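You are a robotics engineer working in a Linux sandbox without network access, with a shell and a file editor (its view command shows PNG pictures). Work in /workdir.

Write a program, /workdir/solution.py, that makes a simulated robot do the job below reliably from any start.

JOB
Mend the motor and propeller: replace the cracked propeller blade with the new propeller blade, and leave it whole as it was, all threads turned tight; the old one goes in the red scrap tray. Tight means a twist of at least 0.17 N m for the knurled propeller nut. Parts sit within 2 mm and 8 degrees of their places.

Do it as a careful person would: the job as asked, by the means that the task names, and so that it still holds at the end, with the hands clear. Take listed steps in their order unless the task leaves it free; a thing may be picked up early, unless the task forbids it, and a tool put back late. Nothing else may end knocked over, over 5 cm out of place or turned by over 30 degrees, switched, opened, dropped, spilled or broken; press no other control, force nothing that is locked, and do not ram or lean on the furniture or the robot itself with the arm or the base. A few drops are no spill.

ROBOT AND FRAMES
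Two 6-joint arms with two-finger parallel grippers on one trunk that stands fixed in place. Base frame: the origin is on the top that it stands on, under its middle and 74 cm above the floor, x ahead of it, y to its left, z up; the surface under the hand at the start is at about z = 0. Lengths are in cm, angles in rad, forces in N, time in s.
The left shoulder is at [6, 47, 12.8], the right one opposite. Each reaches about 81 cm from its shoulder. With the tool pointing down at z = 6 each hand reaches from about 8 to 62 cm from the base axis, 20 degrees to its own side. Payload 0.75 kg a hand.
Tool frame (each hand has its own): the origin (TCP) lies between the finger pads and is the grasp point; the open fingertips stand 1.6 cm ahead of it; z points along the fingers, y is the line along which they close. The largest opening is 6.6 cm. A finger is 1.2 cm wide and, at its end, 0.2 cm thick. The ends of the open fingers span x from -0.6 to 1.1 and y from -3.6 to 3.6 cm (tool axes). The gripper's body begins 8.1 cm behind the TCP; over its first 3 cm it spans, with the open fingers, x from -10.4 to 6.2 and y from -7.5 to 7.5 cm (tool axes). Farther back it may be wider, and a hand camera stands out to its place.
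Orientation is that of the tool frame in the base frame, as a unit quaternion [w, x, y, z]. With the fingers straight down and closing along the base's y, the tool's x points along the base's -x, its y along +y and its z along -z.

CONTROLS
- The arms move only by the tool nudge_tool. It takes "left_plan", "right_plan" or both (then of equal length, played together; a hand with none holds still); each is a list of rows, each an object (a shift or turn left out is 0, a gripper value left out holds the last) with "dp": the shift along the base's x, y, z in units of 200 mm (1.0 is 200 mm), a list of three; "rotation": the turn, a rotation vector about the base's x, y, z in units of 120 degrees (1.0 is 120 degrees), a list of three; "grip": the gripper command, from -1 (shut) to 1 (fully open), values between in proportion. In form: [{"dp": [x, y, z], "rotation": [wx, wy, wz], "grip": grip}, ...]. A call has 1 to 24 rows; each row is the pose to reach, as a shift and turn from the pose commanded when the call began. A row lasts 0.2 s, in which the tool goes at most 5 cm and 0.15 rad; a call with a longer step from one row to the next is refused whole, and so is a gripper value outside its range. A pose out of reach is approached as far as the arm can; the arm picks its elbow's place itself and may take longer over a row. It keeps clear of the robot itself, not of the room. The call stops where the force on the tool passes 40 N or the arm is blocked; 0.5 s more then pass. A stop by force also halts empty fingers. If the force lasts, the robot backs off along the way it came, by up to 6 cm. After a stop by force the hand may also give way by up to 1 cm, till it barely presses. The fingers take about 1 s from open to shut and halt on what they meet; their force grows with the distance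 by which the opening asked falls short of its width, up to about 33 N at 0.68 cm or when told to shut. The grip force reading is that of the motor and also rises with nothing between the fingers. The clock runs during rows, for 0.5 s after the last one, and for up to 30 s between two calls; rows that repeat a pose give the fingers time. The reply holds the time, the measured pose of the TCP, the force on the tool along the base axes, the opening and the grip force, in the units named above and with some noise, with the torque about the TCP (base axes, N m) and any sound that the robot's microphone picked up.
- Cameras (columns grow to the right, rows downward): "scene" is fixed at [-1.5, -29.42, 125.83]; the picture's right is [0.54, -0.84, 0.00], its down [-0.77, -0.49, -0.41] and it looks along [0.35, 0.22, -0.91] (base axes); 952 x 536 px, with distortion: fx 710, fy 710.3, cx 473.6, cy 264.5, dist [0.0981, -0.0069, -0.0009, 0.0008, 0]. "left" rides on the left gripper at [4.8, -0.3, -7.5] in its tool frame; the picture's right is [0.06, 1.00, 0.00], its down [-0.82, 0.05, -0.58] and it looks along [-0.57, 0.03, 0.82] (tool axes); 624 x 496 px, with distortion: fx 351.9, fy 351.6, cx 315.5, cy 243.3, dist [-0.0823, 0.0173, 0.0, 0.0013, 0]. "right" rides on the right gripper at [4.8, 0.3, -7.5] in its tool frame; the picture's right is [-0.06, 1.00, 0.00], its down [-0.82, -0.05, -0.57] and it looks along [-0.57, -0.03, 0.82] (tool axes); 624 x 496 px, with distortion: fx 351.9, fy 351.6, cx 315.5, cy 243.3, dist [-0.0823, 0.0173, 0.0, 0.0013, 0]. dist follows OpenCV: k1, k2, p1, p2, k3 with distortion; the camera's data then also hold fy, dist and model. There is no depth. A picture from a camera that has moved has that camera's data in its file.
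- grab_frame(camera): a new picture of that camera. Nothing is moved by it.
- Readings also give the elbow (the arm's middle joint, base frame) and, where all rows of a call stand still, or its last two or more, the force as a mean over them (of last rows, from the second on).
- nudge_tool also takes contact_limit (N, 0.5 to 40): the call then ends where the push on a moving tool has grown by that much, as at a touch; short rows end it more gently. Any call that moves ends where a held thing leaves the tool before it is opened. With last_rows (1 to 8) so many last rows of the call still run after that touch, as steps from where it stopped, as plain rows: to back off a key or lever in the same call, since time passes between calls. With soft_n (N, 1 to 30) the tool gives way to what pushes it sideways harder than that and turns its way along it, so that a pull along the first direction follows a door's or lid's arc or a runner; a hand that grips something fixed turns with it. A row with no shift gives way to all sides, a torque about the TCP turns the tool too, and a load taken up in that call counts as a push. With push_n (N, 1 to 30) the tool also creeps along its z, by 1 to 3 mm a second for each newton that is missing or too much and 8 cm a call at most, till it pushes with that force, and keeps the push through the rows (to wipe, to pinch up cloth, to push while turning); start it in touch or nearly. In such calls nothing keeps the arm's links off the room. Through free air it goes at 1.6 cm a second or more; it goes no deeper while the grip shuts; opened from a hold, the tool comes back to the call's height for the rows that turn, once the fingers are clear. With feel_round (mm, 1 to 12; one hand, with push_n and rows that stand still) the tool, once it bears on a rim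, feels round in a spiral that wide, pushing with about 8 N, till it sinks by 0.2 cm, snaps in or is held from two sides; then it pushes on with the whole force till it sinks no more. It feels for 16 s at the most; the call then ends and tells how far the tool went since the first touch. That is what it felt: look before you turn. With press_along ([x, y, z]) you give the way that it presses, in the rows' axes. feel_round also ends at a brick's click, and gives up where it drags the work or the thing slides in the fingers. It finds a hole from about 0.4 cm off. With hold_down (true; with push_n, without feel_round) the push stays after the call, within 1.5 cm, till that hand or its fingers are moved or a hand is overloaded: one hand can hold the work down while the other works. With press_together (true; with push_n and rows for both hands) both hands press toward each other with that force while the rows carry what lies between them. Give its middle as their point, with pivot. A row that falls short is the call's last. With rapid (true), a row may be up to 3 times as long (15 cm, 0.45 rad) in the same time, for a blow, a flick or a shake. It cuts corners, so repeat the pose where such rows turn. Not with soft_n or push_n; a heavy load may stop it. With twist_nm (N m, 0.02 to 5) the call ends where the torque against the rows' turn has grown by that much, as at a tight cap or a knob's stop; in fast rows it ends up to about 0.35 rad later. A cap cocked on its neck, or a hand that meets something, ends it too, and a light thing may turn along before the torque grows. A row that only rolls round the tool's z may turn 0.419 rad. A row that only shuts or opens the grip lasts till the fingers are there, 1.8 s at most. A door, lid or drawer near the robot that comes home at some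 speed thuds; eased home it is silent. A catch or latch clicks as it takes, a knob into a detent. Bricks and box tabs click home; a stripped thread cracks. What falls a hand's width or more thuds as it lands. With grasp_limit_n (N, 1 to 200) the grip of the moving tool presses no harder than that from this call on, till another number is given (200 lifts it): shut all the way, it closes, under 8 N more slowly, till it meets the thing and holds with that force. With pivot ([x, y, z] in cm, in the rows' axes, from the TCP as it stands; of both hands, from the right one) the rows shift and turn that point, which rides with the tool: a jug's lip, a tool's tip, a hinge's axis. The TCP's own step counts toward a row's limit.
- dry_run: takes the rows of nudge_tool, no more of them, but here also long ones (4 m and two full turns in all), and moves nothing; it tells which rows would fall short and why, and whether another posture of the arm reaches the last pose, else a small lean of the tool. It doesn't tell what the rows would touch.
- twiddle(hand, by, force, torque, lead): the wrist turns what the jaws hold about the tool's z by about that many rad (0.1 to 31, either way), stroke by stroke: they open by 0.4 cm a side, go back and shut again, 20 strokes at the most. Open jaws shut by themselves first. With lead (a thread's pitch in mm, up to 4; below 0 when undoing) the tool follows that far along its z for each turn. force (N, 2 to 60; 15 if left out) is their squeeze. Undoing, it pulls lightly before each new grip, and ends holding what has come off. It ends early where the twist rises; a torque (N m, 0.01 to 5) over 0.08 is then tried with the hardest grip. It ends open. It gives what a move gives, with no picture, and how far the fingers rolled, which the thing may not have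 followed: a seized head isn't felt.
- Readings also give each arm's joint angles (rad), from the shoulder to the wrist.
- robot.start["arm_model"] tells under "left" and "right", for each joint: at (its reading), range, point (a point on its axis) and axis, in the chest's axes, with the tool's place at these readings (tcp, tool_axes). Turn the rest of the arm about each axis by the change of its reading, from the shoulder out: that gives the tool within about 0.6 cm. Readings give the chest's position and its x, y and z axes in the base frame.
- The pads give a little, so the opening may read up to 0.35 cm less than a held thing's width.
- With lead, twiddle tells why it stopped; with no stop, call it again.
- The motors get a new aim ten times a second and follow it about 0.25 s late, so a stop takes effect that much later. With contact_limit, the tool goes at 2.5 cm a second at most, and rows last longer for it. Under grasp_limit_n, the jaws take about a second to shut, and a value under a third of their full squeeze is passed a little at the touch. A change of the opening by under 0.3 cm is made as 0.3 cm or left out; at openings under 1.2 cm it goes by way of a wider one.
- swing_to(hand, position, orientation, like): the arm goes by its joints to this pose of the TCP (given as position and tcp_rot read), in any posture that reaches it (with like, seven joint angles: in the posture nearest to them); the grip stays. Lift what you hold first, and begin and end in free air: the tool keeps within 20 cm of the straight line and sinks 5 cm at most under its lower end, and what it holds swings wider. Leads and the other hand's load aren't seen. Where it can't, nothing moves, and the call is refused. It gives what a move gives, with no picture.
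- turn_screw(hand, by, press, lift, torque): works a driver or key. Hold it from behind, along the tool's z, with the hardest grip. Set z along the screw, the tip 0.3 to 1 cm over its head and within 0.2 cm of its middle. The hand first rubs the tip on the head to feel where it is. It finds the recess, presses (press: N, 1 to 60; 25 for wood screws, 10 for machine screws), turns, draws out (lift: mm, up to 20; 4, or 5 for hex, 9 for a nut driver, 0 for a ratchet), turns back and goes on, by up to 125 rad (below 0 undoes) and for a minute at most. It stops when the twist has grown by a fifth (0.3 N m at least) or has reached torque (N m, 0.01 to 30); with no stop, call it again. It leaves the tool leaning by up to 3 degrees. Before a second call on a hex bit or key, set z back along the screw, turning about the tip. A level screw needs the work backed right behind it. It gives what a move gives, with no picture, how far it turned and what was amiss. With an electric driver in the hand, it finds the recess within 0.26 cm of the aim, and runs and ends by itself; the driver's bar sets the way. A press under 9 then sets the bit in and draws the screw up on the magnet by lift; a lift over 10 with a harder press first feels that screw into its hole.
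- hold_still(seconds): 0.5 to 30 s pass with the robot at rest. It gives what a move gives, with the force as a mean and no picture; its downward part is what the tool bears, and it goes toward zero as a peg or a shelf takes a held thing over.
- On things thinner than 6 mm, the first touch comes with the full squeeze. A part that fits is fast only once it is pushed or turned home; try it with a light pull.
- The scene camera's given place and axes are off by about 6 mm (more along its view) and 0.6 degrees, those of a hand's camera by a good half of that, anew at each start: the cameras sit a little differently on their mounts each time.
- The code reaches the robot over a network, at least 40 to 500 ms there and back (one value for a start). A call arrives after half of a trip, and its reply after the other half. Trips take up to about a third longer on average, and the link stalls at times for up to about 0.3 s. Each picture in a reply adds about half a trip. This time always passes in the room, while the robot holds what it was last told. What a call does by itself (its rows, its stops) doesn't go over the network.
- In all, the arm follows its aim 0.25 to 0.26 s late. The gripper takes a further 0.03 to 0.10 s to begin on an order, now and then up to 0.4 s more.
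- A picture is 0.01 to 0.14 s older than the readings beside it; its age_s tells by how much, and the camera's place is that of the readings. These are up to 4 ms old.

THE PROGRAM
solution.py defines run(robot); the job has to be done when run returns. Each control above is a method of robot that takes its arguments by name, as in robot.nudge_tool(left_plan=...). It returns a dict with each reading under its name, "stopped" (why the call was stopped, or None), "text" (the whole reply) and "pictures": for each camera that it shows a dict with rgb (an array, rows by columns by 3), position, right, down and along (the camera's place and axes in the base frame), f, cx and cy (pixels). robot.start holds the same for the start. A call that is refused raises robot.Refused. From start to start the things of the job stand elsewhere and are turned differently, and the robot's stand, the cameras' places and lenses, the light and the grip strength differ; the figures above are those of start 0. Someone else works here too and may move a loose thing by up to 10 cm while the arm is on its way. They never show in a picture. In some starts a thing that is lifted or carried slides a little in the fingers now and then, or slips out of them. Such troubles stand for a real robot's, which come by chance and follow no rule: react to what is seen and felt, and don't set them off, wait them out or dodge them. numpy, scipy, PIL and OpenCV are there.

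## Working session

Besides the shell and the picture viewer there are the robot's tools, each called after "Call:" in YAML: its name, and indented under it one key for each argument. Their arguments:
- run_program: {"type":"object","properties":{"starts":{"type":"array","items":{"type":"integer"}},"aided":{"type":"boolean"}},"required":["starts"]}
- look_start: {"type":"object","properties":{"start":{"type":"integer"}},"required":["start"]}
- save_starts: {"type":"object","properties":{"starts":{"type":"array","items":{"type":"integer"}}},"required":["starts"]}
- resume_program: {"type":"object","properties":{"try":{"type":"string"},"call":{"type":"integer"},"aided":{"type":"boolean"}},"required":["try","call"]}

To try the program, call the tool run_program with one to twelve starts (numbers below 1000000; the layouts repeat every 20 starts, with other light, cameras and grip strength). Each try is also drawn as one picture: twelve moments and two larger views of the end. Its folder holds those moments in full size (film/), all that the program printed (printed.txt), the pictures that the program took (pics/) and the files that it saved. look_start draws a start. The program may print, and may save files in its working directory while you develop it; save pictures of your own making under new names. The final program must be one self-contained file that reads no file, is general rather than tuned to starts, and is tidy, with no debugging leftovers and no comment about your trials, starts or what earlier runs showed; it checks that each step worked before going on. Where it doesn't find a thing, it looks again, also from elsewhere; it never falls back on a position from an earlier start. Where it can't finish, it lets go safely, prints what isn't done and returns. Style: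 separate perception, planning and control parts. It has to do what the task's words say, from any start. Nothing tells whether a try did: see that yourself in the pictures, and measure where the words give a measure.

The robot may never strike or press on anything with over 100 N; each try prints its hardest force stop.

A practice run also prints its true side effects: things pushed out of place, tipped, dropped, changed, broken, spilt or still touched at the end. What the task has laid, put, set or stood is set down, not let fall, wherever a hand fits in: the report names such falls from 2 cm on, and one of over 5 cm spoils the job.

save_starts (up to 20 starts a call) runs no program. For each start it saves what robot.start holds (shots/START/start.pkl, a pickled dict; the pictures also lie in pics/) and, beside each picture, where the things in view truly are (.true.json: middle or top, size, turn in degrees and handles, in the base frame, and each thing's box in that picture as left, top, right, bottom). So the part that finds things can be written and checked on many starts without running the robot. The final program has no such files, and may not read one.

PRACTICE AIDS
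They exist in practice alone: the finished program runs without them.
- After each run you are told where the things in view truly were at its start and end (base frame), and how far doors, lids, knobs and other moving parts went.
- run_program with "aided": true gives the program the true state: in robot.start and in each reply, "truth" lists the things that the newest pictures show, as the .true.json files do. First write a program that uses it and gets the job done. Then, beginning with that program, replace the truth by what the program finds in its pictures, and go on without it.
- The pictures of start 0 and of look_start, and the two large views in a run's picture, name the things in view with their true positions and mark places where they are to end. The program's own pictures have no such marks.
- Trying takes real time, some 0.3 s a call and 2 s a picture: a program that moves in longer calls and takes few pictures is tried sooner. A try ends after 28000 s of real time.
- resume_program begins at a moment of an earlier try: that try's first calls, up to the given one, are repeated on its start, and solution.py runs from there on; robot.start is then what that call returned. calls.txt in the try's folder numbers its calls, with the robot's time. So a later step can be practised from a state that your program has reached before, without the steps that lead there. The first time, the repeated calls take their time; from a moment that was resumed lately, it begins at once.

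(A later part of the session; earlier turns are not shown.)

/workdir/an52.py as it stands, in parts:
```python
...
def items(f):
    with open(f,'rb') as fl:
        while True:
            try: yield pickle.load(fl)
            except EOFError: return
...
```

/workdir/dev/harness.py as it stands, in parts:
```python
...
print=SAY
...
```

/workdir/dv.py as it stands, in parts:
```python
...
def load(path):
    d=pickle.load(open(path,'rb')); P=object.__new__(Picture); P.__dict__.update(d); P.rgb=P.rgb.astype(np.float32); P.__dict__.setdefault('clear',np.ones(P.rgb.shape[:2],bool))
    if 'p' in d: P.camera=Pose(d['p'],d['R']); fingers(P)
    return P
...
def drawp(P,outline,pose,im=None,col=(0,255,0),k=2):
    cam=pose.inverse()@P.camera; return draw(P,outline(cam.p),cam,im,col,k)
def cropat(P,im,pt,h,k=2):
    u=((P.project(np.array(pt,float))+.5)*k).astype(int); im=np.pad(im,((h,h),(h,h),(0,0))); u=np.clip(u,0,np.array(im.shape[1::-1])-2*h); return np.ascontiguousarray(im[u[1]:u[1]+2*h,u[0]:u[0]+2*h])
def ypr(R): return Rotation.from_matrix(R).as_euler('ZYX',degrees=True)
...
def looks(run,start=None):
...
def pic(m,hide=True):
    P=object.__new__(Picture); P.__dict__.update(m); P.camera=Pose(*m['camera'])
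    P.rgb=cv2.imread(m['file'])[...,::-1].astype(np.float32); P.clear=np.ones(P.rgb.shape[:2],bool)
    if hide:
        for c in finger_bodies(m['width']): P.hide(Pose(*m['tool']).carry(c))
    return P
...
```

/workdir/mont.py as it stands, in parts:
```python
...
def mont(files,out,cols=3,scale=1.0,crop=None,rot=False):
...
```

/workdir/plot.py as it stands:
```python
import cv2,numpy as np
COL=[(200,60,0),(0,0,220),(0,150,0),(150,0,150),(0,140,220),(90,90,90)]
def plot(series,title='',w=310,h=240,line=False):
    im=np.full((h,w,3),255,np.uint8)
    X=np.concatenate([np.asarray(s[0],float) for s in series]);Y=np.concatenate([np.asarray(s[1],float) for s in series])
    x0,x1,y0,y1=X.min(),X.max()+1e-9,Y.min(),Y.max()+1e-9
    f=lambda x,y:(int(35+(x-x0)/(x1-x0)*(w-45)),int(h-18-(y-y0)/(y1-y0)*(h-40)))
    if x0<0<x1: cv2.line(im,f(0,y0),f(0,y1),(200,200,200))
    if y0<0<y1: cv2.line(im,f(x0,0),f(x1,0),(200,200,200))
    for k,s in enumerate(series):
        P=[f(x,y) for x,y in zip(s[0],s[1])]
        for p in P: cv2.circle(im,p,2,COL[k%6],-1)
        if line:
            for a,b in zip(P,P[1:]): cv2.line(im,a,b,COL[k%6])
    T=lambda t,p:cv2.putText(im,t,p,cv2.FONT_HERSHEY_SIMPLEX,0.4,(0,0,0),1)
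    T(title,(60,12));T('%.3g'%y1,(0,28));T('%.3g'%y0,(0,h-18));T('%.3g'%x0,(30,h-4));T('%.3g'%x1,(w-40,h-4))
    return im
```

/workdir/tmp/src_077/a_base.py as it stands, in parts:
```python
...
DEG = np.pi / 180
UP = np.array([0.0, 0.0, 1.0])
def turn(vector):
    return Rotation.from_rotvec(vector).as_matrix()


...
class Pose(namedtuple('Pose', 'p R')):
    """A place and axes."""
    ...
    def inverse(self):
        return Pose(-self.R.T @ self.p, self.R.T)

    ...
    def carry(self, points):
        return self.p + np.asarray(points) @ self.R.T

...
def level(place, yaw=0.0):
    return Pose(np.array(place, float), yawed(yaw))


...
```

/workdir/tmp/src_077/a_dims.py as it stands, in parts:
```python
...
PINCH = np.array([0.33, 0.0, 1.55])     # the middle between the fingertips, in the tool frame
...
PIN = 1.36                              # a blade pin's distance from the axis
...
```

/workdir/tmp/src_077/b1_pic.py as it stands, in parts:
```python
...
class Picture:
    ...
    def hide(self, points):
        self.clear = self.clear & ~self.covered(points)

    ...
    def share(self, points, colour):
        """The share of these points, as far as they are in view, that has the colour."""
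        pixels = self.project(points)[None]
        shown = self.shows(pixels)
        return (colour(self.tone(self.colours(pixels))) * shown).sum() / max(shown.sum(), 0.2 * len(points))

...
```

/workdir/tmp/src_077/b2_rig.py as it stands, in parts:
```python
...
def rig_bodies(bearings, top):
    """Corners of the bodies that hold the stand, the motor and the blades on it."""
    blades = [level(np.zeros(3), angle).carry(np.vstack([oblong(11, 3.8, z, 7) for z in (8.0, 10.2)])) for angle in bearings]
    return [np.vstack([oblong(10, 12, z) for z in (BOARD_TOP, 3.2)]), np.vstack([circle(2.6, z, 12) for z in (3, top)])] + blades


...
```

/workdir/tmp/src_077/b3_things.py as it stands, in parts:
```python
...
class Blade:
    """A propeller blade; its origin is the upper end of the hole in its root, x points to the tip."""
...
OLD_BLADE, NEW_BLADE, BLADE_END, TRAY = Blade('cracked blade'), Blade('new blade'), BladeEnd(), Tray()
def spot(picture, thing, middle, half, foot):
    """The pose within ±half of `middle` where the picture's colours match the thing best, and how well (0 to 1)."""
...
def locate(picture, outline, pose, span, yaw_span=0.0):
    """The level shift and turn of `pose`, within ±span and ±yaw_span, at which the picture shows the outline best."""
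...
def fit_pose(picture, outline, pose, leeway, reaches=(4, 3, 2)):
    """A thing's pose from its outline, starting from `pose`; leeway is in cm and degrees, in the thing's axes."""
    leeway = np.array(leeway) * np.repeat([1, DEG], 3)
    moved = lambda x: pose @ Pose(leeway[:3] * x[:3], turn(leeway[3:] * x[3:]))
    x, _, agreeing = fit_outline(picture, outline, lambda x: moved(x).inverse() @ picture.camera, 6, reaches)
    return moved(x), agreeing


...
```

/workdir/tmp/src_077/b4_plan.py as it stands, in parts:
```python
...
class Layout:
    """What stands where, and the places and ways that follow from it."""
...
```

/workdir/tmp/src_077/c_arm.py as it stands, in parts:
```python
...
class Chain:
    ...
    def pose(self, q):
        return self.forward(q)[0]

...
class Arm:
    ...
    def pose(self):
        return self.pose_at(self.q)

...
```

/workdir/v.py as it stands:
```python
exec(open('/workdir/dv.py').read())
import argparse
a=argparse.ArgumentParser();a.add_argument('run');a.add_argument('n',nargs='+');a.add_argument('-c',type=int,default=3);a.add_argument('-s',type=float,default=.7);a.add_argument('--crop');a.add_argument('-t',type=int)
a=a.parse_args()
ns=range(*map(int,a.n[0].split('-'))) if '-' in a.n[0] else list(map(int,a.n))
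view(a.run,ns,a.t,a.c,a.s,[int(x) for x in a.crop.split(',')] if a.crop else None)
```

```bash
cd /workdir; cat src/b4_plan.py; grep -n -A8 "^def is_\|^def share\|    def share" src/b1_pic.py; grep -n -A22 "^def rig_bodies\|^def find_blades" src/b2_rig.py
```

```text
# ---------------------------------------------------------------------------
# Planning
# ---------------------------------------------------------------------------
def hand_body(width):
    """Points, in the tool frame, on the outside of a hand with this opening."""
    fingers = [[x, side * (width / 2 + out), z] for side in (1, -1)
               for z, thickness, ends in ((1.6, 0.3, (-0.2, 0.9)), (0.0, 0.9, (-0.7, 1.2)), (-2.5, 2.0, (-1.6, 1.6)),
                                          (-6.0, 4.2, (-2.0, 2.0)))
               for x in ends for out in (0, thickness)]
    palm = [[x, y, -8.1] for x in np.linspace(-11, 6.2, 8) for y in np.linspace(-7.5, 7.5, 7) if abs(y) < 4 or abs(x) < 4.5]
    camera = [[x, y, -6.3] for x in (3.0, 5.0, 7.0) for y in (-2.2, 0, 2.2)]
    return np.array(fingers + palm + camera)


def astride(blade, out, up):
    """The tool's pose, facing the motor, with the fingertips this far out and this high over the blade of this bearing."""
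    return pinching(out * heading(blade) + (HUB_TOP + up) * UP, tool_facing(blade + np.pi))


def best_of(options, merit, fit):
    """The option of the highest merit among those that are fit."""
    for option in sorted(options, key=merit, reverse=True):
        if fit(option):
            return option
    raise NoRoom('there is no room for the hand')


class Layout:
    """What stands where, and the places and ways that follow from it."""

    def __init__(self):
        self.slot = np.pi           # bearing of the blade that is to be replaced
        self.gap = False            # whether its slot is empty
        self.motor_top = SPINNER.seat + SPINNER.height
        self.places = {}            # poses of the things that lie on the board

    @property
    def blades(self):
        """The bearings of the blades on the hub."""
        return self.slot + np.array([120, 240] if self.gap else [0, 120, 240]) * DEG

    def note(self, thing, pose):
        self.places[thing] = level(pose.p, pose.yaw if len(thing.yaws) > 1 else 0.0)

    def in_tray(self, points):
        return TRAY in self.places and np.all(
            np.abs(self.places[TRAY].inverse().carry(points)[..., :2]) < [TRAY.LENGTH / 2, TRAY.WIDTH / 2])

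    def floor_under(self, thing, pose):
        """The height of what the thing lies on: tray, board or table."""
        place = pose.carry([thing.middle, 0, 0])
        if thing is not TRAY and self.in_tray(place):
            return BOARD_TOP + TRAY.FLOOR
        return BOARD_TOP * float(BOARD[0] < place[0] < BOARD[1] and abs(place[1]) < BOARD[2])

    def obstacles(self, hand, ignore=None):
        """Points on the upper outlines of all that may be in this hand's way."""
        blades = [level(PIN * heading(angle) + 9.9 * UP, angle).carry(NEW_BLADE.body) for angle in self.blades]
        rig = [along(oblong(10, 12, 3.2), 1.0)[0], circle(2.5, self.motor_top - 1.5, 12), [self.motor_top * UP]]
        robot = [hand.rig.inverse().carry(circle(5, 9, 16)), hand.other.pose.carry(hand_body(hand.other.width))]
        things = [pose.carry(thing.body) for thing, pose in self.places.items() if thing is not ignore]
        return np.vstack(rig + blades + robot + things)

    def room(self, points, obstacles, above=0.8):
        """The least level distance from the points to an obstacle that they do not clear by `above`."""
        gaps = np.linalg.norm(points[:, None, :2] - obstacles[:, :2], axis=2)
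        return np.where(points[:, None, 2] < obstacles[:, 2] + above, gaps, 99).min()

    def route(self, hand, goal):
        """The lowest pair of poses, over the hand and over the goal, between which the hand can swing."""
        obstacles, body = self.obstacles(hand), np.vstack([hand_body(hand.width), hand.load])
        for height in np.arange(5, self.motor_top + 5):
            ends = [hand.within_reach(pose.shifted(max(height - pose.carry(PINCH)[2], 0) * UP)) for pose in (hand.pose, goal)]
            first, last = map(hand.posture_for, ends)
            way = (hand.pose_at(first + share * (last - first)) for share in np.linspace(0.05, 0.95, 19))
            if all(self.room(pose.carry(body), obstacles, 1.3) > 2.5 for pose in way):
                break
        return ends

    def lies_free(self, hand, blade):
        """Whether a blade is known to lie in the tray, or with its root clear of all that it could be leaning on."""
        if blade not in self.places:
            return False
        body = self.places[blade].carry(blade.body)
        return self.in_tray(body) or self.room(body[blade.body[:, 0] < 2.5] - 2 * UP, self.obstacles(hand, blade)) > 1.5

    def way_out(self, hand, tool):
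        """The shift of a blade, with the fingers at its outer half, that gives it the most room."""
        obstacles, end = self.obstacles(hand, BLADE_END), self.places[BLADE_END]
        fingers, body = tool.carry(hand_body(BLADE_END.width)), end.carry(BLADE_END.body) - 2 * UP
        shifts = [far * heading(end.yaw + turned * DEG) for far in (2, 3, 4, 5, 6) for turned in range(-90, 91, 15)]
        return best_of(shifts, lambda shift: min(self.room(body + shift, obstacles), 2.2) - 0.05 * np.linalg.norm(shift),
                       lambda shift: hand.reaches(tool.shifted(shift)) and all(
                           self.room(fingers + share * shift, obstacles) > 0.7 for share in np.linspace(0.2, 1, 5)))

    def grasp_for(self, hand, thing, options):
        """The first of these sets of arguments for thing.grasp that leaves the hand room."""
        obstacles, body, pose = self.obstacles(hand, thing), hand_body(thing.opening), self.places[thing]
        room = lambda option: self.room(thing.grasp(pose, *option).carry(body), obstacles)
        return best_of(options, lambda option: min(room(option), 1.2) - 0.02 * options.index(option),
                       lambda option: room(option) > 0.4 and hand.reaches(thing.grasp(pose, *option)))

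    def parking(self, hand, yaw):
        """The tool's pose that sets the carried thing on a free spot on the hand's side of the motor, far ones first."""
        obstacles, body, side = self.obstacles(hand), hand_body(hand.thing.opening), np.sign(hand.shoulder[1])
        edge = hand.thing.width / 2 + 1.5
        tools = [level([x, side * y, BOARD_TOP + hand.thing.origin], yaw) @ hand.held.inverse()
                 for x in np.arange(BOARD[0] + edge, 10) for y in np.arange(BOARD[2] - edge, 9, -1)]

        def merit(tool):
            fingers = self.room(tool.carry(body), obstacles)
            beside = self.room(tool.carry(hand.load) - 3 * UP, obstacles)
            return min(fingers, beside - 0.5, 2.0) - 0.01 * np.linalg.norm(tool.p[:2] - [BOARD[0], side * BOARD[2]])
        on_board = lambda x, y, _: BOARD[0] + 1.2 < x and abs(y) < BOARD[2] - 1.2
        return best_of(tools, merit, lambda tool: all(on_board(*point) for point in tool.carry(hand.load)) and hand.reaches(tool))

    def scrapping(self, hand):
        """The tool's pose at which the carried blade lies in the tray."""
        obstacles, body = self.obstacles(hand), np.vstack([hand_body(OLD_BLADE.opening), hand.load])
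        tools = [self.places[TRAY] @ level(np.zeros(3), end)
                 @ level([shift - 4.8, side, TRAY.FLOOR + OLD_BLADE.origin], slant) @ hand.held.inverse()
                 for end in (0, np.pi) for shift in (-0.6, 0, 0.6) for side in (-1, 0, 1) for slant in (-0.1, 0, 0.1)]

        def merit(tool):
            leaning = hand.within_reach(tool)
            lean = np.linalg.norm(turn_of(leaning.R @ tool.R.T))
            return min(self.room(leaning.carry(body), obstacles), 1.3) - 3 * lean - 0.01 * np.linalg.norm(tool.p - hand.shoulder)
        return hand.within_reach(best_of(tools, merit, lambda tool: hand.reaches(hand.within_reach(tool))))

    def laying(self, hand, poses, taker, grasp):
        """The tool's pose that lays the carried blade at one of these poses, from where `taker` can lift it by this grasp."""
        obstacles, body = self.obstacles(hand), hand_body(NEW_BLADE.opening)
        tools = lambda pose: (pose @ hand.held.inverse(), NEW_BLADE.grasp(pose, *grasp))

        def merit(index):
            points = np.vstack([tool.carry(body) for tool in tools(poses[index])] + [poses[index].carry(NEW_BLADE.body)])
            return min(self.room(points, obstacles), 2.2) - 0.001 * index
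        best = best_of(range(len(poses)), merit,
                       lambda index: all(arm.reaches(tool, 0.07) for arm, tool in zip((hand, taker), tools(poses[index]))))
        return tools(poses[best])[0]

    def hand_over(self, hand, grasp):
        """Lays the blade on the board's near left, where both hands reach it."""
        poses = [level([BOARD[0] + x, y, BOARD_TOP + NEW_BLADE.origin], yaw * DEG)
                 for y in np.arange(7, 15) for x in np.arange(2.5, 7) for yaw in (45, 60)]
        return self.laying(hand, poses, hand.other, grasp)

    def store(self, hand, grasp):
        """Lays the blade on the table before the board's right half, well away from the propeller."""
        poses = [level([BOARD[0] - x, -y, NEW_BLADE.origin], -90 * DEG) for x in (4, 5) for y in np.arange(13, 26)]
        return self.laying(hand, poses, hand, grasp)

    def stations(self, hand, guess):
        """Poses from which the hand's camera sees the board and the table by it, those that show `guess` first."""
        views = [(np.array([x, y, 0]), yaw) for yaw in (0, np.pi / 2, -np.pi / 2, np.pi)
                 for x in np.arange(-22, 21, 6) for y in np.arange(-30, 31, 7.5)]
        obstacles, body, used = self.obstacles(hand), np.vstack([hand_body(hand.width), hand.load]), []
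        for place, yaw in sorted(views, key=lambda view: np.linalg.norm(view[0][:2] - guess[:2])):
            pose = pinching(place - 4 * heading(yaw) + (self.motor_top + 3) * UP, tool_facing(yaw))
            if (all(np.linalg.norm(place - other) > 8 for other in used) and hand.reaches(pose)
                    and self.room(pose.carry(body), obstacles, 1.5) > 3):
                used.append(place)
                yield place, pose


67:    def share(self, points, colour):
68-        """The share of these points, as far as they are in view, that has the colour."""
69-        pixels = self.project(points)[None]
70-        shown = self.shows(pixels)
71-        return (colour(self.tone(self.colours(pixels))) * shown).sum() / max(shown.sum(), 0.2 * len(points))
72-
73-    def plan_view(self, middle, half, cell):
74-        """A level square round `middle` as the picture shows it: its points, their tones and which are in view."""
75-        steps = np.arange(-half, half + cell / 2, cell)
--
100:def is_board(tone):
101-    return ramp(np.hypot(tone[0], tone[1]), 0.22, 0.14) * ramp(tone[2], -0.9, -0.65) * ramp(tone[2], 0.6, 0.45)
102-
103-
104:def is_blue(tone):
105-    return ramp(tone[1] - tone[0], 0.5, 0.75)
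106-
107-
108:def is_grey(tone):
109-    return ramp(tone[1] - tone[0], 0.1, 0.22) * ramp(tone[1] - tone[0], 0.8, 0.6)
110-
111-
112:def is_black(tone):
113-    """A blade's dark grey, which loses its hue in deep shade."""
114-    return np.maximum(is_grey(tone), ramp(tone[2], -0.8, -1.1) * ramp(tone[1] - tone[0], -0.1, 0.05))
115-
116-
117:def is_white(tone):
118-    return is_grey(tone) * ramp(tone[2], -0.1, 0.25)
119-
120-
121:def is_steel(tone):
122-    return np.maximum(is_grey(tone), ramp(tone[2], 0.3, 0.6) * ramp(np.hypot(tone[0], tone[1]), 0.5, 0.4))
123-
124-
125:def is_orange(tone):
126-    return ramp(tone[0], 0.25, 0.45) * ramp(tone[0] + tone[1], 0.6, 0.4)
127-
128-
129:def is_red(tone):
130-    return ramp(tone[0], 0.25, 0.4) * ramp(tone[0] + tone[1], 0.35, 0.55)
131-
132-
133:def is_floor(tone):
134-    """Board, table or tray, in shade or in glare."""
135-    brown = ramp(np.hypot(tone[0], tone[1]), 0.22, 0.14) * ramp(tone[2], -1.5, -1.2)
136-    glaring = ramp(np.hypot(tone[0] + 0.15, tone[1]), 0.22, 0.14) * ramp(tone[2], 0.3, 0.45)
137-    return np.maximum.reduce([brown, glaring, is_red(tone)])
138-
139-
140:def is_brass(tone):
141-    return ramp(tone[1], -0.2, -0.4) * ramp(tone[0], 0.4, 0.25)
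142-
143-
144:def is_yellow(tone):
145-    """A blade's tip: in plain light, dull in the shade or washed out by glare."""
146-    plain = ramp(tone[1], -0.15, -0.4) * ramp(tone[2], 0.0, 0.25)
147-    shaded = ramp(tone[1], -0.7, -1.0) * ramp(tone[2], -0.7, -0.4)
148-    glaring = ramp(tone[0] + tone[1], -0.18, -0.3) * ramp(tone[2], 0.3, 0.45)
149-    return np.maximum(np.maximum(plain, shaded) * ramp(tone[0], 0.25, 0.1), glaring)
150-
151-
152-def edge_of(colour):
31:def rig_bodies(bearings, top):
32-    """Corners of the bodies that hold the stand, the motor and the blades on it."""
33-    blades = [level(np.zeros(3), angle).carry(np.vstack([oblong(11, 3.8, z, 7) for z in (8.0, 10.2)])) for angle in bearings]
34-    return [np.vstack([oblong(10, 12, z) for z in (BOARD_TOP, 3.2)]), np.vstack([circle(2.6, z, 12) for z in (3, top)])] + blades
35-
36-
37-def rig_outline(eye):
38-    points, directions = along(oblong(9.72, 11.72, 3.17), 0.2, 0.5)
39-    far = ((eye - points) * np.cross(directions, UP)).sum(1) < -0.3
40-    return [(*along(oblong(33.92, 56.0, BOARD_TOP, 4.0), 0.7, 0.5), board_edge), (points[far], directions[far], stand_edge)]
41-
42-
43-def fresh_rig_outline(eye):
44-    """The rig before any work, with the spinner in its place."""
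45-    points, directions = silhouette(SPINNER.profile, eye - SPINNER.seat * UP, 0.3)
46-    return rig_outline(eye) + [(points + SPINNER.seat * UP, directions, edge_of(is_orange))]
47-
48-
49-def bell_outline(eye):
50-    """The rig with the rims of the motor bell's two red rings, as it looks from the side."""
51-    edges = []
52-    for radius, z, sense in [(2.1, 5.05, -1), (2.1, 6.75, 1), (1.9, 7.7, -1)][:3 if eye[2] > 8.2 else 2]:
53-        points, directions = along(circle(radius, z), 0.15)
--
78:def find_blades(picture):
79-    """The bearings of the rotor's three blades, from their yellow tips, or None."""
80-    bearings, fan = np.arange(360) * DEG, np.array([heading(angle) for angle in np.arange(360) * DEG])
81-    pixels = picture.project(np.linspace(10.6, 11.2, 5)[:, None, None] * fan + 9.4 * UP)
82-    yellow = (is_yellow(picture.tone(picture.colours(pixels))) * picture.shows(pixels)).mean(0)
83-    tips = np.convolve(np.tile(yellow.reshape(3, 120).sum(0), 3), np.hanning(9), 'same')[120:240]
84-    return bearings[tips.argmax()::120] if tips.max() > 3 else None
85-
86-
87-def find_cracked(picture):
88-    """The bearing of the rotor blade that shows white cracks, or None."""
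89-    streaks, blades = {}, find_blades(picture)
90-    if blades is None:
91-        return None
92-    for angle in blades:
93-        foil = np.stack(np.meshgrid(np.arange(3.5, 9.8, 0.04), np.arange(-0.6, 0.6, 0.04), [9.5]), -1)[:, :, 0]
94-        pixels = picture.project(foil @ yawed(angle).T)
95-        light = picture.tone(picture.colours(pixels))[2].astype(np.float32)
96-        thin = cv2.morphologyEx(light, cv2.MORPH_TOPHAT, np.ones((1, 13)))
97-        streaks[wrapped(angle)] = ((thin > 0.25) * picture.shows(pixels)).mean()
98-    cracked, other = sorted(streaks, key=streaks.get, reverse=True)[:2]
99-    return cracked if streaks[cracked] > max(0.05, 1.6 * streaks[other]) else None
100-
```

```bash
cd /workdir; cat > an53.py <<'E'
exec(open('dv.py').read())
import re
for d in sorted(glob.glob('runs/07[347]_start*')):
    if not os.path.exists(d+'/cp_13.pkl'): continue
    n,k,st=pickle.load(open(d+'/cp_13.pkl','rb')); hub=Pose(*st[2]['hub'][1])
    run,s=re.findall(r'(\d+)_start(\d+)',d)[0]
    A=looks(run,int(s)); P=pic(A[n]); pose=hub@level([PIN,0,0])
    o=[]
    for yaw in (-4,0,4):
        q=pose@level(-1.2*UP,yaw*DEG); f=np.array([[x,y,-0.3-0.07*x] for x in np.linspace(2,8.5,24) for y in(-.3,.3)])
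        q2=pose@level(0*UP,yaw*DEG)
        o+=[P.share(q.carry(NEW_BLADE.marks[1][0]),is_yellow),P.share(q2.carry(f),is_black),P.share(q.carry(NEW_BLADE.marks[0][0]),is_black)]
    print(d[5:],np.array(o))
E
python3 an53.py
```

```text
073_start153 [0.21 0.88 0.9  1.   0.96 0.96 0.8  0.96 0.96]
073_start154 [0.47 0.91 0.94 1.   0.97 0.98 0.57 0.99 1.  ]
073_start155 [0.52 0.54 0.73 0.81 0.81 0.88 1.   0.96 0.96]
073_start156 [0.5  0.94 0.95 1.   0.96 0.96 0.44 0.93 0.94]
073_start157 [0.48 0.94 0.95 1.   0.96 0.96 0.48 0.93 0.94]
073_start158 [0.35 0.89 0.92 1.   0.96 0.96 0.63 0.96 0.96]
073_start159 [0.7  0.96 0.96 1.   0.98 0.98 0.49 0.93 0.94]
073_start160 [0.   0.76 0.84 0.85 0.96 0.96 1.   0.98 0.98]
073_start161 [0.5  0.94 0.96 1.   0.96 0.96 0.46 0.9  0.92]
073_start162 [1.   0.98 0.98 0.86 1.   1.   0.   0.82 0.87]
073_start163 [0.   0.7  0.79 0.5  0.92 0.94 1.   0.96 0.96]
074_start164 [0.46 0.92 0.94 1.   0.97 0.98 0.51 0.96 0.98]
074_start165 [0.53 0.94 0.96 1.   0.96 0.97 0.5  0.92 0.95]
074_start167 [0.   0.71 0.77 0.5  0.92 0.94 1.   0.97 0.97]
074_start168 [0.04 0.75 0.86 0.97 0.94 0.96 0.9  0.96 0.96]
074_start169 [0.5  0.94 0.95 1.   0.96 0.96 0.47 0.93 0.95]
074_start170 [1.   0.98 0.98 1.   1.   1.   0.38 0.87 0.9 ]
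074_start171 [0.52 0.92 0.94 1.   0.94 0.96 0.37 0.9  0.92]
074_start172 [0.5  0.94 0.96 1.   1.   1.   0.96 0.99 1.  ]
074_start173 [0.11 0.79 0.86 0.99 0.94 0.96 0.97 0.96 0.96]
074_start174 [0.71 0.94 0.96 1.   0.96 0.97 0.35 0.89 0.92]
074_start175 [1.   0.94 0.95 1.   0.96 0.96 0.5  0.91 0.93]
077_start188 [0.   0.45 0.62 0.12 0.81 0.87 1.   0.96 0.96]
077_start189 [0.   0.76 0.83 0.73 0.94 0.96 1.   0.96 0.96]
077_start190 [0.47 0.9  0.92 1.   0.96 0.96 0.69 0.96 0.97]
077_start191 [0.61 0.94 0.96 1.   0.96 0.98 0.47 0.92 0.96]
077_start192 [0.77 0.95 0.96 1.   0.98 0.98 0.5  0.93 0.94]
077_start193 [0.78 0.96 0.96 1.   0.98 0.98 0.5  0.94 0.96]
077_start194 [0.65 0.94 0.95 1.   0.98 0.98 0.5  0.95 0.96]
077_start195 [0.23 0.07 0.27 0.62 0.05 0.24 0.   0.02 0.23]
077_start196 [0.8  0.97 0.98 1.   0.99 1.   0.5  0.93 0.95]
077_start197 [0.63 0.96 0.96 1.   0.97 0.98 0.45 0.93 0.95]
077_start198 [0.49 0.92 0.94 1.   0.96 0.96 0.5  0.96 0.96]
077_start199 [0.47 0.91 0.93 1.   0.96 0.96 0.54 0.95 0.96]
```

```bash
cd /workdir; cat > an54.py <<'E'
exec(open('dv.py').read())
A=looks('077',195)
ims=[]
for n,m in A.items():
    if n<390 or m['side']!='right': continue
    P=pic(m)
    if np.linalg.norm(P.camera.p[:2])>14: continue
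    lay=Layout(); lay.slot=-58*DEG; lay.gap=True; lay.motor_top=13.1
    if n>740: lay.slot=None
    if lay.slot is None: continue
    for c in rig_bodies(lay.blades,lay.motor_top): P.hide(c)
    P.hide(level([3.8,-13.7,1.9],-8*DEG).carry(OLD_BLADE.body*[1.1,1.3,1]-[5,0,0]))
    sc,pose=spot(P,BLADE_END,np.array([3,-5,0.]),8,1.2); sc2,p2=spot(P,NEW_BLADE,np.array([3,-5,0.]),8,1.2)
    print(n,P.camera.p,round(float(sc),2),pose and (pose.carry([3.85,0,0]),round(np.degrees(pose.yaw))),round(float(sc2),2))
E
python3 an54.py; python3 v.py 077 700-770 -t 195 -c 3 -s 0.7
```

```text
390 [ 0.3   1.58 24.16] 0.12 (array([ 4.45, -6.94,  2.07]), 16) 0.05
424 [ 0.93  0.69 24.3 ] 0.0 None 0.0
452 [-0.7   2.87 24.94] 0.04 (array([ 4.56, -7.46,  2.07]), 8) 0.02
455 [-9.97 -9.35 14.5 ] 0.0 None 0.0
457 [-9.78 -9.34 12.61] 0.0 None 0.0
467 [ 1.07  0.42 24.22] 0.0 None 0.0
493 [-0.57  3.11 24.84] 0.07 (array([ 4.77, -7.45,  2.07]), 12) 0.04
510 [ 0.37  1.66 24.15] 0.07 (array([ 4.77, -7.45,  2.07]), 12) 0.03
535 [-0.8   2.93 24.76] 0.08 (array([ 4.81, -7.46,  2.07]), 8) 0.04
579 [ 2.8   0.71 23.58] 0.08 (array([ 4.59, -7.02,  2.07]), -4) 0.03
597 [-3.13 -3.56 24.05] 0.29 (array([ 4.87, -7.32,  2.07]), -20) 0.07
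650 [-3.12 -3.53 24.13] 0.43 (array([ 4.95, -7.97,  2.07]), -40) 0.09
670 [-4.7  -6.11 29.89] 0.89 (array([ 6.65, -8.58,  2.07]), -84) 0.58
672 [ 5.92 -8.41 21.93] 0.95 (array([ 4.87, -8.1 ,  2.07]), -92) 0.51
690 [-4.39 -6.19 29.97] 0.89 (array([ 5.6 , -8.83,  2.07]), -96) 0.94
692 [-4.75 -8.93 21.78] 0.84 (array([ 6.42, -9.04,  2.07]), -80) 0.57
709 [-4.63 -6.18 29.97] 0.95 (array([ 5.37, -8.6 ,  2.07]), -92) 0.89
711 [-4.74 -9.21 21.93] 0.88 (array([ 5.85, -8.83,  2.07]), -96) 0.53
729 [-4.43 -6.25 29.96] 0.94 (array([ 6.4 , -8.58,  2.07]), -84) 0.93
731 [-4.48 -9.11 21.94] 0.87 (array([ 6.15, -8.58,  2.07]), -84) 0.55
```

View /workdir/tmp/m.png

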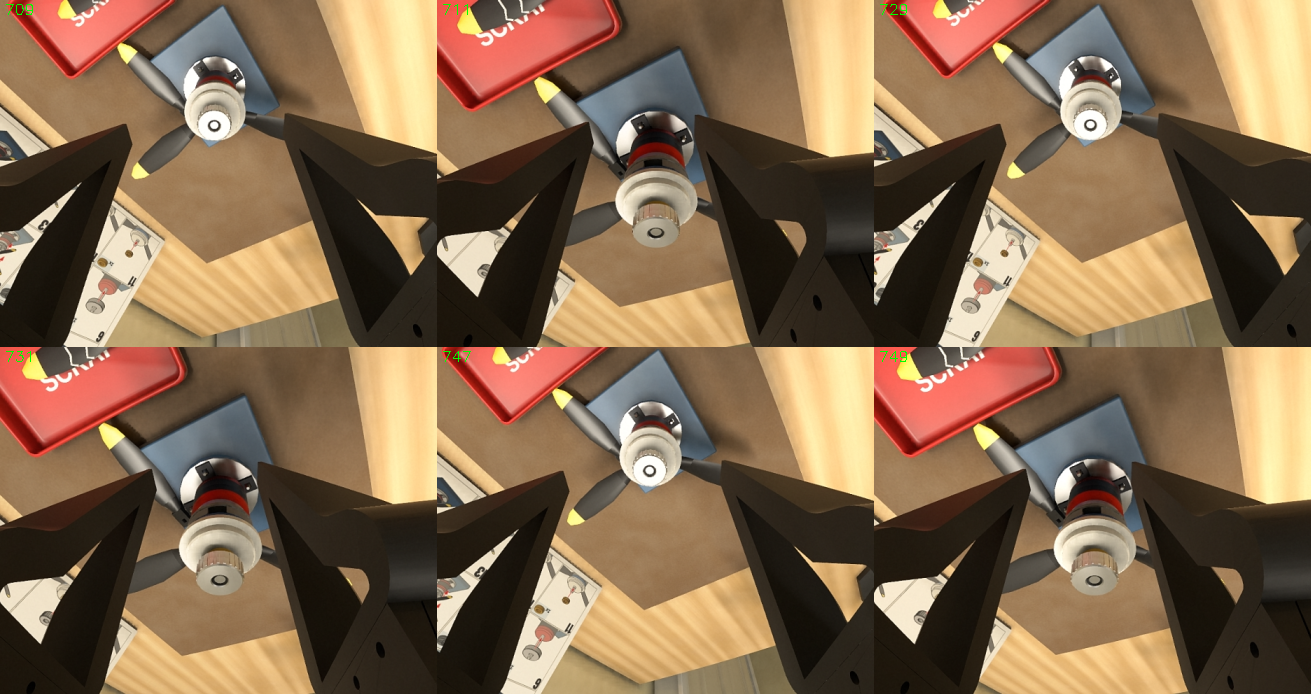

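```bash
cd /workdir; cat > an55.py <<'E'
exec(open('dv.py').read())
import re
ims=[]
for d in sorted(glob.glob('runs/07[347]_start*')):
    if not os.path.exists(d+'/cp_13.pkl'): continue
    run,s=re.findall(r'(\d+)_start(\d+)',d)[0]
    n0=pickle.load(open(d+'/cp_12.pkl','rb'))[0]; n1=pickle.load(open(d+'/cp_13.pkl','rb'))[0]
    A=looks(run,int(s)); ns=[n for n in A if n0<n<n1 and A[n]['thing']=='new blade']
    m=A[ns[-1]]; P=pic(m); T=Pose(*m['tool']); car=T@Pose(*m['held'])
    b=locate(P,Blade.root_outline,car,0.3); f,ag=fit_pose(P,NEW_BLADE.outline,b,(0.2,0.2,0.05,1,3,2))
    f2,ag2=fit_pose(P,NEW_BLADE.outline,f,(0.2,0.2,0.2,4,5,2))
    print(d[5:],'pinch in blade',f.inverse().carry(T.carry(PINCH)),ypr(f.R),np.array(ag),'| free',f2.inverse().carry(T.carry(PINCH)),ypr(f2.R)[1:])
    if run=='077': ims.append(cropat(P,drawp(P,NEW_BLADE.outline,f,k=4),f.p,130,4))
mont(ims,'tmp/m.png',4)
E
python3 an55.py
```

```text
073_start153 pinch in blade [ 0.43 -0.   -0.4 ] [-59.13   2.31   0.38] [0.52 1.   0.88 0.48] | free [ 0.49 -0.03 -0.61] [3.32 3.47]
073_start154 pinch in blade [ 0.57 -0.01 -0.48] [-64.21   1.86   0.5 ] [0.7  1.   0.8  0.52] | free [ 0.57 -0.03 -0.48] [1.9  2.64]
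073_start155 pinch in blade [ 0.28 -0.   -0.47] [-58.74   1.85  -0.07] [0.65 0.83 0.69 0.68] | free [ 0.28  0.01 -0.45] [ 1.89 -0.44]
073_start156 pinch in blade [ 0.57 -0.01 -0.44] [-64.95   2.15   0.51] [0.61 0.89 0.6  0.55] | free [ 0.57 -0.02 -0.45] [2.2  1.84]
073_start157 pinch in blade [ 0.48  0.01 -0.36] [-56.6    0.66   0.87] [0.77 0.78 0.59 0.55] | free [ 0.49  0.01 -0.36] [0.7  1.07]
073_start158 pinch in blade [ 0.58 -0.01 -0.44] [-59.75   1.99   0.52] [0.91 0.89 0.76 0.45] | free [ 0.58 -0.02 -0.46] [2.06 2.66]
073_start159 pinch in blade [ 0.43 -0.01 -0.36] [-63.92   1.72   0.39] [0.57 0.83 0.66 0.61] | free [ 0.46 -0.01 -0.45] [2.18 1.35]
073_start160 pinch in blade [ 0.74 -0.01 -0.46] [-58.82   1.81   0.66] [0.59 1.   0.71 0.42] | free [ 0.74 -0.02 -0.48] [1.91 1.75]
073_start161 pinch in blade [ 0.64 -0.01 -0.4 ] [-61.55   2.36   0.41] [0.76 0.94 0.67 0.55] | free [ 0.64 -0.   -0.37] [ 2.31 -0.24]
073_start162 pinch in blade [ 0.59 -0.01 -0.45] [-67.8    1.92   0.5 ] [0.61 0.94 0.61 0.58] | free [ 0.59 -0.02 -0.43] [1.94 1.81]
073_start163 pinch in blade [ 0.55 -0.01 -0.4 ] [-63.63   0.46   0.58] [0.87 1.   0.71 0.68] | free [ 0.55 -0.02 -0.42] [0.54 1.82]
074_start164 pinch in blade [ 0.54 -0.   -0.41] [-60.25   3.37   0.39] [0.57 0.83 0.51 0.45] | free [ 0.56 -0.03 -0.49] [3.79 3.61]
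074_start165 pinch in blade [ 0.67 -0.01 -0.41] [-57.27   4.85   0.38] [0.48 0.56 0.72 0.61] | free [ 0.65 -0.01 -0.37] [4.65 1.1 ]
074_start167 pinch in blade [ 0.58 -0.01 -0.45] [-53.65   1.79   0.25] [0.79 1.   0.74 0.71] | free [ 0.57 -0.   -0.41] [ 1.71 -0.45]
074_start168 pinch in blade [ 0.48 -0.01 -0.46] [-56.78   2.67   0.57] [0.86 0.72 0.68 0.45] | free [ 0.48 -0.01 -0.46] [2.7  1.39]
074_start169 pinch in blade [ 0.53 -0.01 -0.41] [-54.57   2.     0.08] [0.83 1.   0.63 0.61] | free [ 0.52 -0.01 -0.38] [1.82 0.33]
074_start170 pinch in blade [ 0.56 -0.01 -0.44] [-60.01   2.6    0.29] [0.52 1.   0.81 0.65] | free [ 0.57 -0.02 -0.48] [2.86 0.96]
074_start171 pinch in blade [ 0.61 -0.01 -0.44] [-64.9    2.09   0.18] [0.74 1.   0.79 0.48] | free [ 0.6  -0.03 -0.42] [1.89 3.15]
074_start172 pinch in blade [ 0.59 -0.01 -0.43] [-58.68   2.4    0.26] [0.87 1.   0.83 0.52] | free [ 0.6  -0.01 -0.45] [2.52 0.77]
074_start173 pinch in blade [ 0.57 -0.01 -0.42] [-64.24   2.39   0.18] [0.57 0.89 0.86 0.48] | free [ 0.57 -0.02 -0.44] [2.48 1.35]
074_start174 pinch in blade [ 0.44 -0.01 -0.36] [-54.55   2.32   0.42] [0.9  1.   0.89 0.61] | free [ 0.43 -0.01 -0.32] [2.02 1.98]
074_start175 pinch in blade [ 0.52 -0.   -0.38] [-55.68   1.84   0.41] [0.57 0.89 0.76 0.68] | free [ 0.52 -0.01 -0.37] [1.82 1.2 ]
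077_start188 pinch in blade [ 0.57 -0.01 -0.37] [-48.34   5.14   0.39] [1.   0.56 0.72 0.45] | free [ 0.56 -0.02 -0.32] [4.97 1.93]
077_start189 pinch in blade [ 0.28 -0.   -0.49] [-57.28   0.42  -0.08] [0.76 0.83 0.79 0.61] | free [ 0.32 -0.02 -0.6 ] [0.92 1.71]
077_start190 pinch in blade [ 0.25 -0.   -0.4 ] [-62.97   2.3    0.51] [0.83 0.89 0.71 0.68] | free [ 0.23 -0.   -0.37] [2.15 1.06]
077_start191 pinch in blade [ 0.21 -0.   -0.4 ] [-63.09   1.68   0.54] [0.79 1.   0.61 0.65] | free [ 0.2  -0.01 -0.37] [1.51 1.54]
077_start192 pinch in blade [ 0.6  -0.01 -0.46] [-54.64   2.23   0.43] [0.83 0.83 0.85 0.52] | free [ 0.57 -0.02 -0.35] [1.6  2.26]
077_start193 pinch in blade [ 0.71 -0.01 -0.43] [-59.95   0.12   0.2 ] [0.89 0.83 0.7  0.58] | free [ 0.7  -0.01 -0.4 ] [-0.06  0.56]
077_start194 pinch in blade [ 0.45 -0.01 -0.45] [-54.18   4.33  -0.01] [0.52 0.72 0.72 0.61] | free [ 0.46 -0.01 -0.47] [4.43 0.28]
077_start195 pinch in blade [ 0.43 -0.   -0.47] [-58.47   2.14   1.  ] [0.57 0.39 0.25 0.03] | free [ 0.46 -0.02 -0.42] [5.72 3.77]
077_start196 pinch in blade [ 0.42  0.   -0.32] [-60.31   4.07  -0.24] [0.86 1.   0.74 0.61] | free [ 0.41  0.   -0.28] [3.93 0.23]
077_start197 pinch in blade [ 0.55 -0.01 -0.41] [-50.88   1.82   0.54] [0.87 0.89 0.67 0.61] | free [ 0.55 -0.03 -0.41] [1.8  3.09]
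077_start198 pinch in blade [ 0.62 -0.   -0.41] [-57.61   2.59   0.55] [0.96 0.83 0.78 0.65] | free [ 0.62 -0.01 -0.41] [2.62 2.37]
077_start199 pinch in blade [ 0.46 -0.01 -0.42] [-60.91   1.88  -0.12] [0.43 0.78 0.82 0.65] | free [ 0.46 -0.02 -0.44] [2.01 1.54]
```

View /workdir/tmp/m.png

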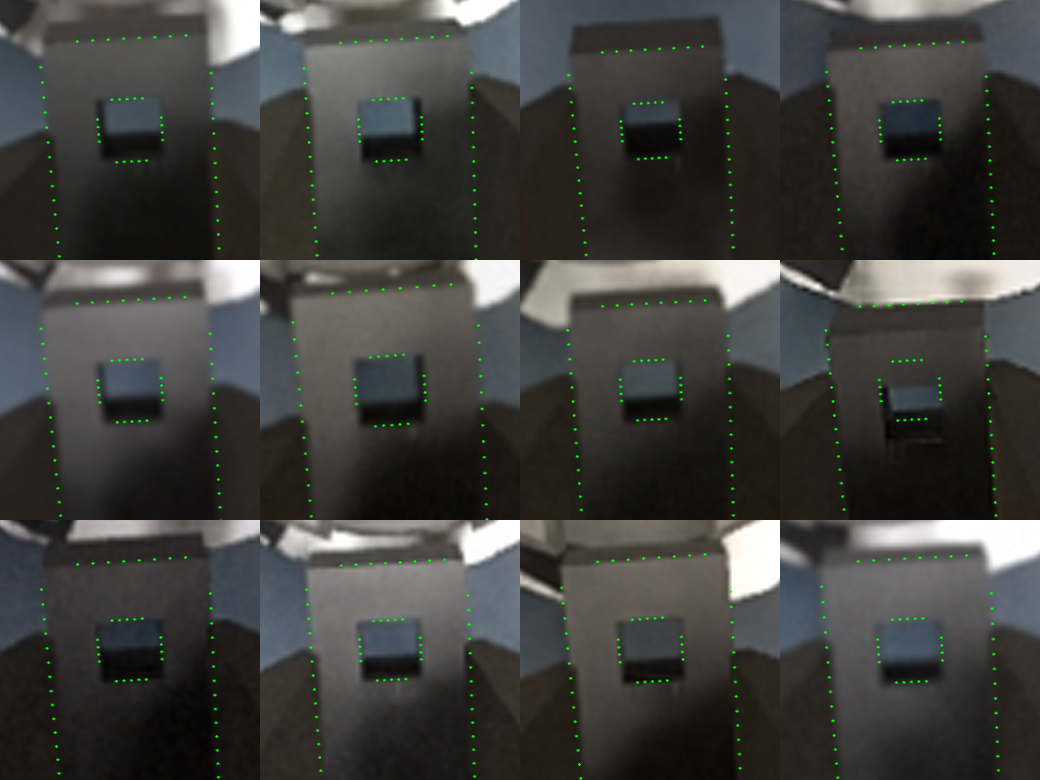

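```bash
cd /workdir; cat > an56.py <<'E'
exec(open('dv.py').read())
import re,time
ims=[]
def held_fit(P,car,T):
    out=[]
    for tilt in (0,6,12,18,24,-8):
        pin=T.carry(PINCH); piv=car.inverse().carry(pin)
        R=turn([0,tilt*DEG,0]); g=car@Pose(piv-R@piv,R)
        b=locate(P,Blade.root_outline,g,0.3); f,ag=fit_pose(P,NEW_BLADE.outline,b,(0.2,0.2,0.05,1,3,2),(8,4,3,2))
        out.append((f,ag))
    return out
for run,s in (('077',195),('077',194),('077',188),('074',165),('073',153)):
    d=f'runs/{run}_start{s}'
    n0=pickle.load(open(d+'/cp_12.pkl','rb'))[0]; n1=pickle.load(open(d+'/cp_13.pkl','rb'))[0]
    A=looks(run,int(s)); ns=[n for n in A if n0<n<n1 and A[n]['thing']=='new blade']
    for n in ns[-2:]:
        m=A[n]; P=pic(m); T=Pose(*m['tool']); car=T@Pose(*m['held'])
        t=time.time(); o=held_fit(P,car,T); print(s,n,round(time.time()-t,1))
        for f,ag in o: print('   ',f.inverse().carry(T.carry(PINCH)),ypr(f.R),np.array(ag))
        if s==195:
            f=max(o,key=lambda x:sum(x[1]))[0]; ims.append(drawp(P,NEW_BLADE.outline,f,k=2.5)[250:1100,600:1000])
mont(ims,'tmp/m.png',4)
E
python3 an56.py; grep -n -A42 "^def fit_outline" src/b1_pic.py
```

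```text
195 354 0.2
    [ 0.46 -0.02 -0.42] [-55.94   4.95   0.23] [0.71 0.17 0.7  0.39]
    [ 0.49 -0.02 -0.5 ] [-55.69   5.72   0.01] [0.62 0.22 0.62 0.52]
    [ 0.36 -0.02 -0.56] [-55.79   6.72   0.2 ] [0.59 0.61 0.72 0.55]
    [ 0.41 -0.02 -0.61] [-56.77  11.48  -0.01] [0.82 0.67 0.61 0.  ]
    [ 0.77 -0.05 -0.57] [-56.61  19.93  -0.33] [0.62 0.28 0.42 0.  ]
    [ 0.33 -0.01 -0.45] [-55.13  -8.33  -0.17] [0.67 0.17 0.26 0.  ]
195 357 0.2
    [ 0.46 -0.03 -0.43] [-58.13   5.51   1.37] [0.67 0.33 0.5  0.42]
    [ 0.48 -0.01 -0.5 ] [-57.6    6.19   1.33] [0.71 0.39 0.72 0.58]
    [ 0.5  -0.03 -0.56] [-57.7    6.55   1.28] [0.67 0.39 0.66 0.61]
    [ 0.4  -0.03 -0.61] [-58.52  11.3    1.  ] [0.94 0.83 0.65 0.  ]
    [ 0.42 -0.03 -0.64] [-58.95  22.54   0.43] [0.75 0.67 0.28 0.  ]
    [ 0.34  0.01 -0.45] [-58.85  -7.1    0.98] [0.52 0.39 0.14 0.  ]
194 339 0.2
    [ 0.54 -0.01 -0.44] [-55.6    3.62  -1.11] [0.7  0.22 0.9  0.65]
    [ 0.55 -0.01 -0.5 ] [-55.62   4.02  -1.05] [0.74 0.17 0.9  0.58]
    [ 0.45 -0.01 -0.52] [-55.64   4.62  -0.98] [0.81 0.83 0.82 0.61]
    [ 0.5  -0.01 -0.57] [-55.98   7.42  -1.1 ] [0.86 0.83 0.6  0.03]
    [ 0.6  -0.   -0.56] [-55.78  14.81  -1.12] [0.81 0.78 0.29 0.  ]
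    [ 0.48 -0.   -0.39] [-56.1   -2.32  -1.  ] [0.74 0.22 0.43 0.  ]
194 341 0.2
    [ 0.55 -0.01 -0.44] [-54.19   3.78   0.07] [0.65 0.11 0.74 0.55]
    [ 0.52 -0.01 -0.51] [-54.18   4.44   0.19] [0.39 0.   0.72 0.55]
    [ 0.58 -0.01 -0.57] [-54.22   4.53   0.09] [0.65 0.11 0.75 0.65]
    [ 0.6  -0.01 -0.63] [-54.28   5.12   0.04] [0.61 0.11 0.77 0.58]
    [ 0.79 -0.03 -0.42] [-53.86  21.09   0.1 ] [0.71 0.39 0.13 0.  ]
    [ 0.47 -0.01 -0.41] [-54.99  -4.52   0.15] [0.74 0.11 0.3  0.  ]
188 341 0.2
    [ 0.58 -0.01 -0.38] [-51.4    5.41  -0.34] [0.96 0.78 0.83 0.65]
    [ 0.59 -0.02 -0.43] [-51.37   5.85  -0.3 ] [1.   0.72 0.8  0.55]
    [ 0.61 -0.02 -0.48] [-51.38   6.17  -0.18] [1.   0.67 0.86 0.45]
    [ 0.64 -0.02 -0.53] [-51.58   7.76  -0.53] [1.   0.61 0.91 0.03]
    [ 0.88 -0.02 -0.55] [-51.32  13.9   -0.51] [0.54 0.22 0.35 0.  ]
    [ 0.58 -0.01 -0.48] [-50.62  -8.98  -0.66] [0.68 0.22 0.29 0.  ]
188 344 0.2
    [ 0.57 -0.01 -0.37] [-48.25   5.23   0.38] [1.   0.56 0.77 0.48]
    [ 0.59 -0.02 -0.42] [-48.25   5.59   0.47] [1.   0.5  0.77 0.45]
    [ 0.61 -0.02 -0.48] [-48.24   6.07   0.48] [1.   0.56 0.71 0.45]
    [ 0.67 -0.02 -0.53] [-48.65   9.71  -0.01] [1.   0.61 0.63 0.  ]
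    [ 0.7  -0.02 -0.57] [-48.58  11.09  -0.08] [0.96 0.61 0.57 0.  ]
    [ 0.54 -0.01 -0.42] [-47.9   -7.44  -0.02] [0.64 0.5  0.23 0.  ]
165 359 0.2
    [ 0.77 -0.01 -0.41] [-56.32   3.76   0.16] [0.7  0.33 0.82 0.61]
    [ 0.67 -0.01 -0.46] [-56.3    4.72   0.19] [0.8  0.61 0.86 0.61]
    [ 0.7  -0.01 -0.53] [-56.28   5.05   0.23] [0.56 0.5  0.86 0.58]
    [ 0.72 -0.01 -0.56] [-56.76   7.69  -0.11] [0.88 0.56 0.68 0.  ]
    [ 0.81  0.   -0.56] [-56.31  13.08   0.03] [0.68 0.72 0.3  0.  ]
    [ 0.7  -0.01 -0.38] [-55.42  -2.75  -0.07] [0.74 0.33 0.39 0.  ]
165 363 0.2
    [ 0.75 -0.01 -0.41] [-57.31   4.33   0.46] [0.81 0.17 0.76 0.55]
    [ 0.75 -0.01 -0.48] [-57.28   4.91   0.39] [0.7  0.06 0.76 0.55]
    [ 0.8  -0.01 -0.57] [-57.19   5.27   0.49] [0.78 0.17 0.79 0.58]
    [ 0.81 -0.03 -0.6 ] [-57.59   6.78   0.18] [0.7  0.17 0.75 0.1 ]
    [ 1.01 -0.03 -0.51] [-57.76  17.52   0.04] [0.63 0.17 0.22 0.  ]
    [ 0.67 -0.02 -0.42] [-55.98  -5.3    0.14] [0.78 0.11 0.29 0.  ]
153 362 0.2
    [ 0.41  0.01 -0.38] [-60.19   1.96  -0.48] [0.9  0.72 0.82 0.74]
    [ 0.43  0.01 -0.44] [-60.2    2.38  -0.39] [0.86 0.72 0.76 0.61]
    [ 0.44  0.01 -0.5 ] [-60.2    2.67  -0.36] [0.86 0.78 0.76 0.61]
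    [ 0.63  0.02 -0.48] [-61.4    9.24  -0.66] [0.7  0.28 0.51 0.  ]
    [ 0.58  0.01 -0.52] [-61.4   13.09  -0.74] [0.71 0.83 0.47 0.  ]
    [ 0.49  0.02 -0.29] [-60.18  -0.12  -0.28] [0.57 0.11 0.8  0.19]
153 364 0.2
    [ 0.43  0.   -0.4 ] [-59.09   2.33   0.35] [0.52 1.   0.91 0.55]
    [ 0.44  0.   -0.46] [-59.01   2.71   0.27] [0.57 1.   0.86 0.68]
    [ 0.54  0.   -0.52] [-58.94   2.75   0.28] [0.65 0.44 0.79 0.58]
    [ 0.65  0.02 -0.42] [-60.47  12.35  -0.19] [0.78 0.56 0.44 0.  ]
    [ 0.72  0.03 -0.41] [-60.92  16.93  -0.64] [0.74 0.56 0.38 0.  ]
    [ 0.4   0.01 -0.32] [-59.03   1.11   0.21] [0.48 0.94 0.86 0.16]
214:def fit_outline(picture, outline, camera, unknowns, reaches):
215-    """Lays a model's outline on the picture's edges.
216-
217-    camera(x) is the camera's pose in the model's frame, with x in standard deviations from what is
218-    expected; outline(eye) lists the edges as (points, directions, test).
219-    Returns x, its covariance and, for each edge, the share of its points in view that agree with the picture.
220-    """
221-    x, spread = np.zeros(unknowns), np.eye(unknowns)
222-    for reach in reaches:
223-        eye, axes = camera(x)
224-        found, counts = [], []
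225-        for index, (points, directions, test) in enumerate(outline(eye)):
226-            seen = (points - eye) @ axes
227-            pixels = picture.pixels(seen)
228-            normals = unit(picture.pixels(seen + 1e-3 * directions @ axes) - pixels)[:, ::-1] * [-1, 1]
229-            use = (seen[:, 2] > 2) & picture.shows(pixels, 4 - reach / 2)
230-            counts.append(use.sum())
231-            if use.any():
232-                offset, liking = picture.seek(pixels[use], normals[use], reach, test)
233-                edge = pixels[use] + normals[use] * offset[:, None]
234-                found.append(np.c_[points[use], edge, normals[use], np.full(len(edge), index)][liking > 0.3])
235-        found = np.vstack(found + [np.zeros((0, 8))])
236-        if len(found) < 8:
237-            return np.zeros(unknowns), np.eye(unknowns), np.zeros(len(counts))
238-
239-        def misfit(x):
240-            eye, axes = camera(x)
241-            return ((picture.pixels((found[:, :3] - eye) @ axes) - found[:, 3:5]) * found[:, 5:7]).sum(1)
242-
243-        scale = reach / 6
244-        for _ in range(5):
245-            error = misfit(x)
246-            slope = np.array([misfit(x + 1e-3 * step) - error for step in np.eye(unknowns)]).T / 1e-3
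247-            weight = 1 / (1 + (error / scale) ** 2) / (2 * scale) ** 2
248-            spread = np.linalg.inv(slope.T @ (weight[:, None] * slope) + np.eye(unknowns))
249-            x = x - spread @ (slope.T @ (weight * error) + x)
250-    agreeing = np.bincount(found[abs(misfit(x)) < 1.0, 7].astype(int), minlength=len(counts))
251-    return x, spread, agreeing / np.maximum(counts, 1)
252-
253-
```

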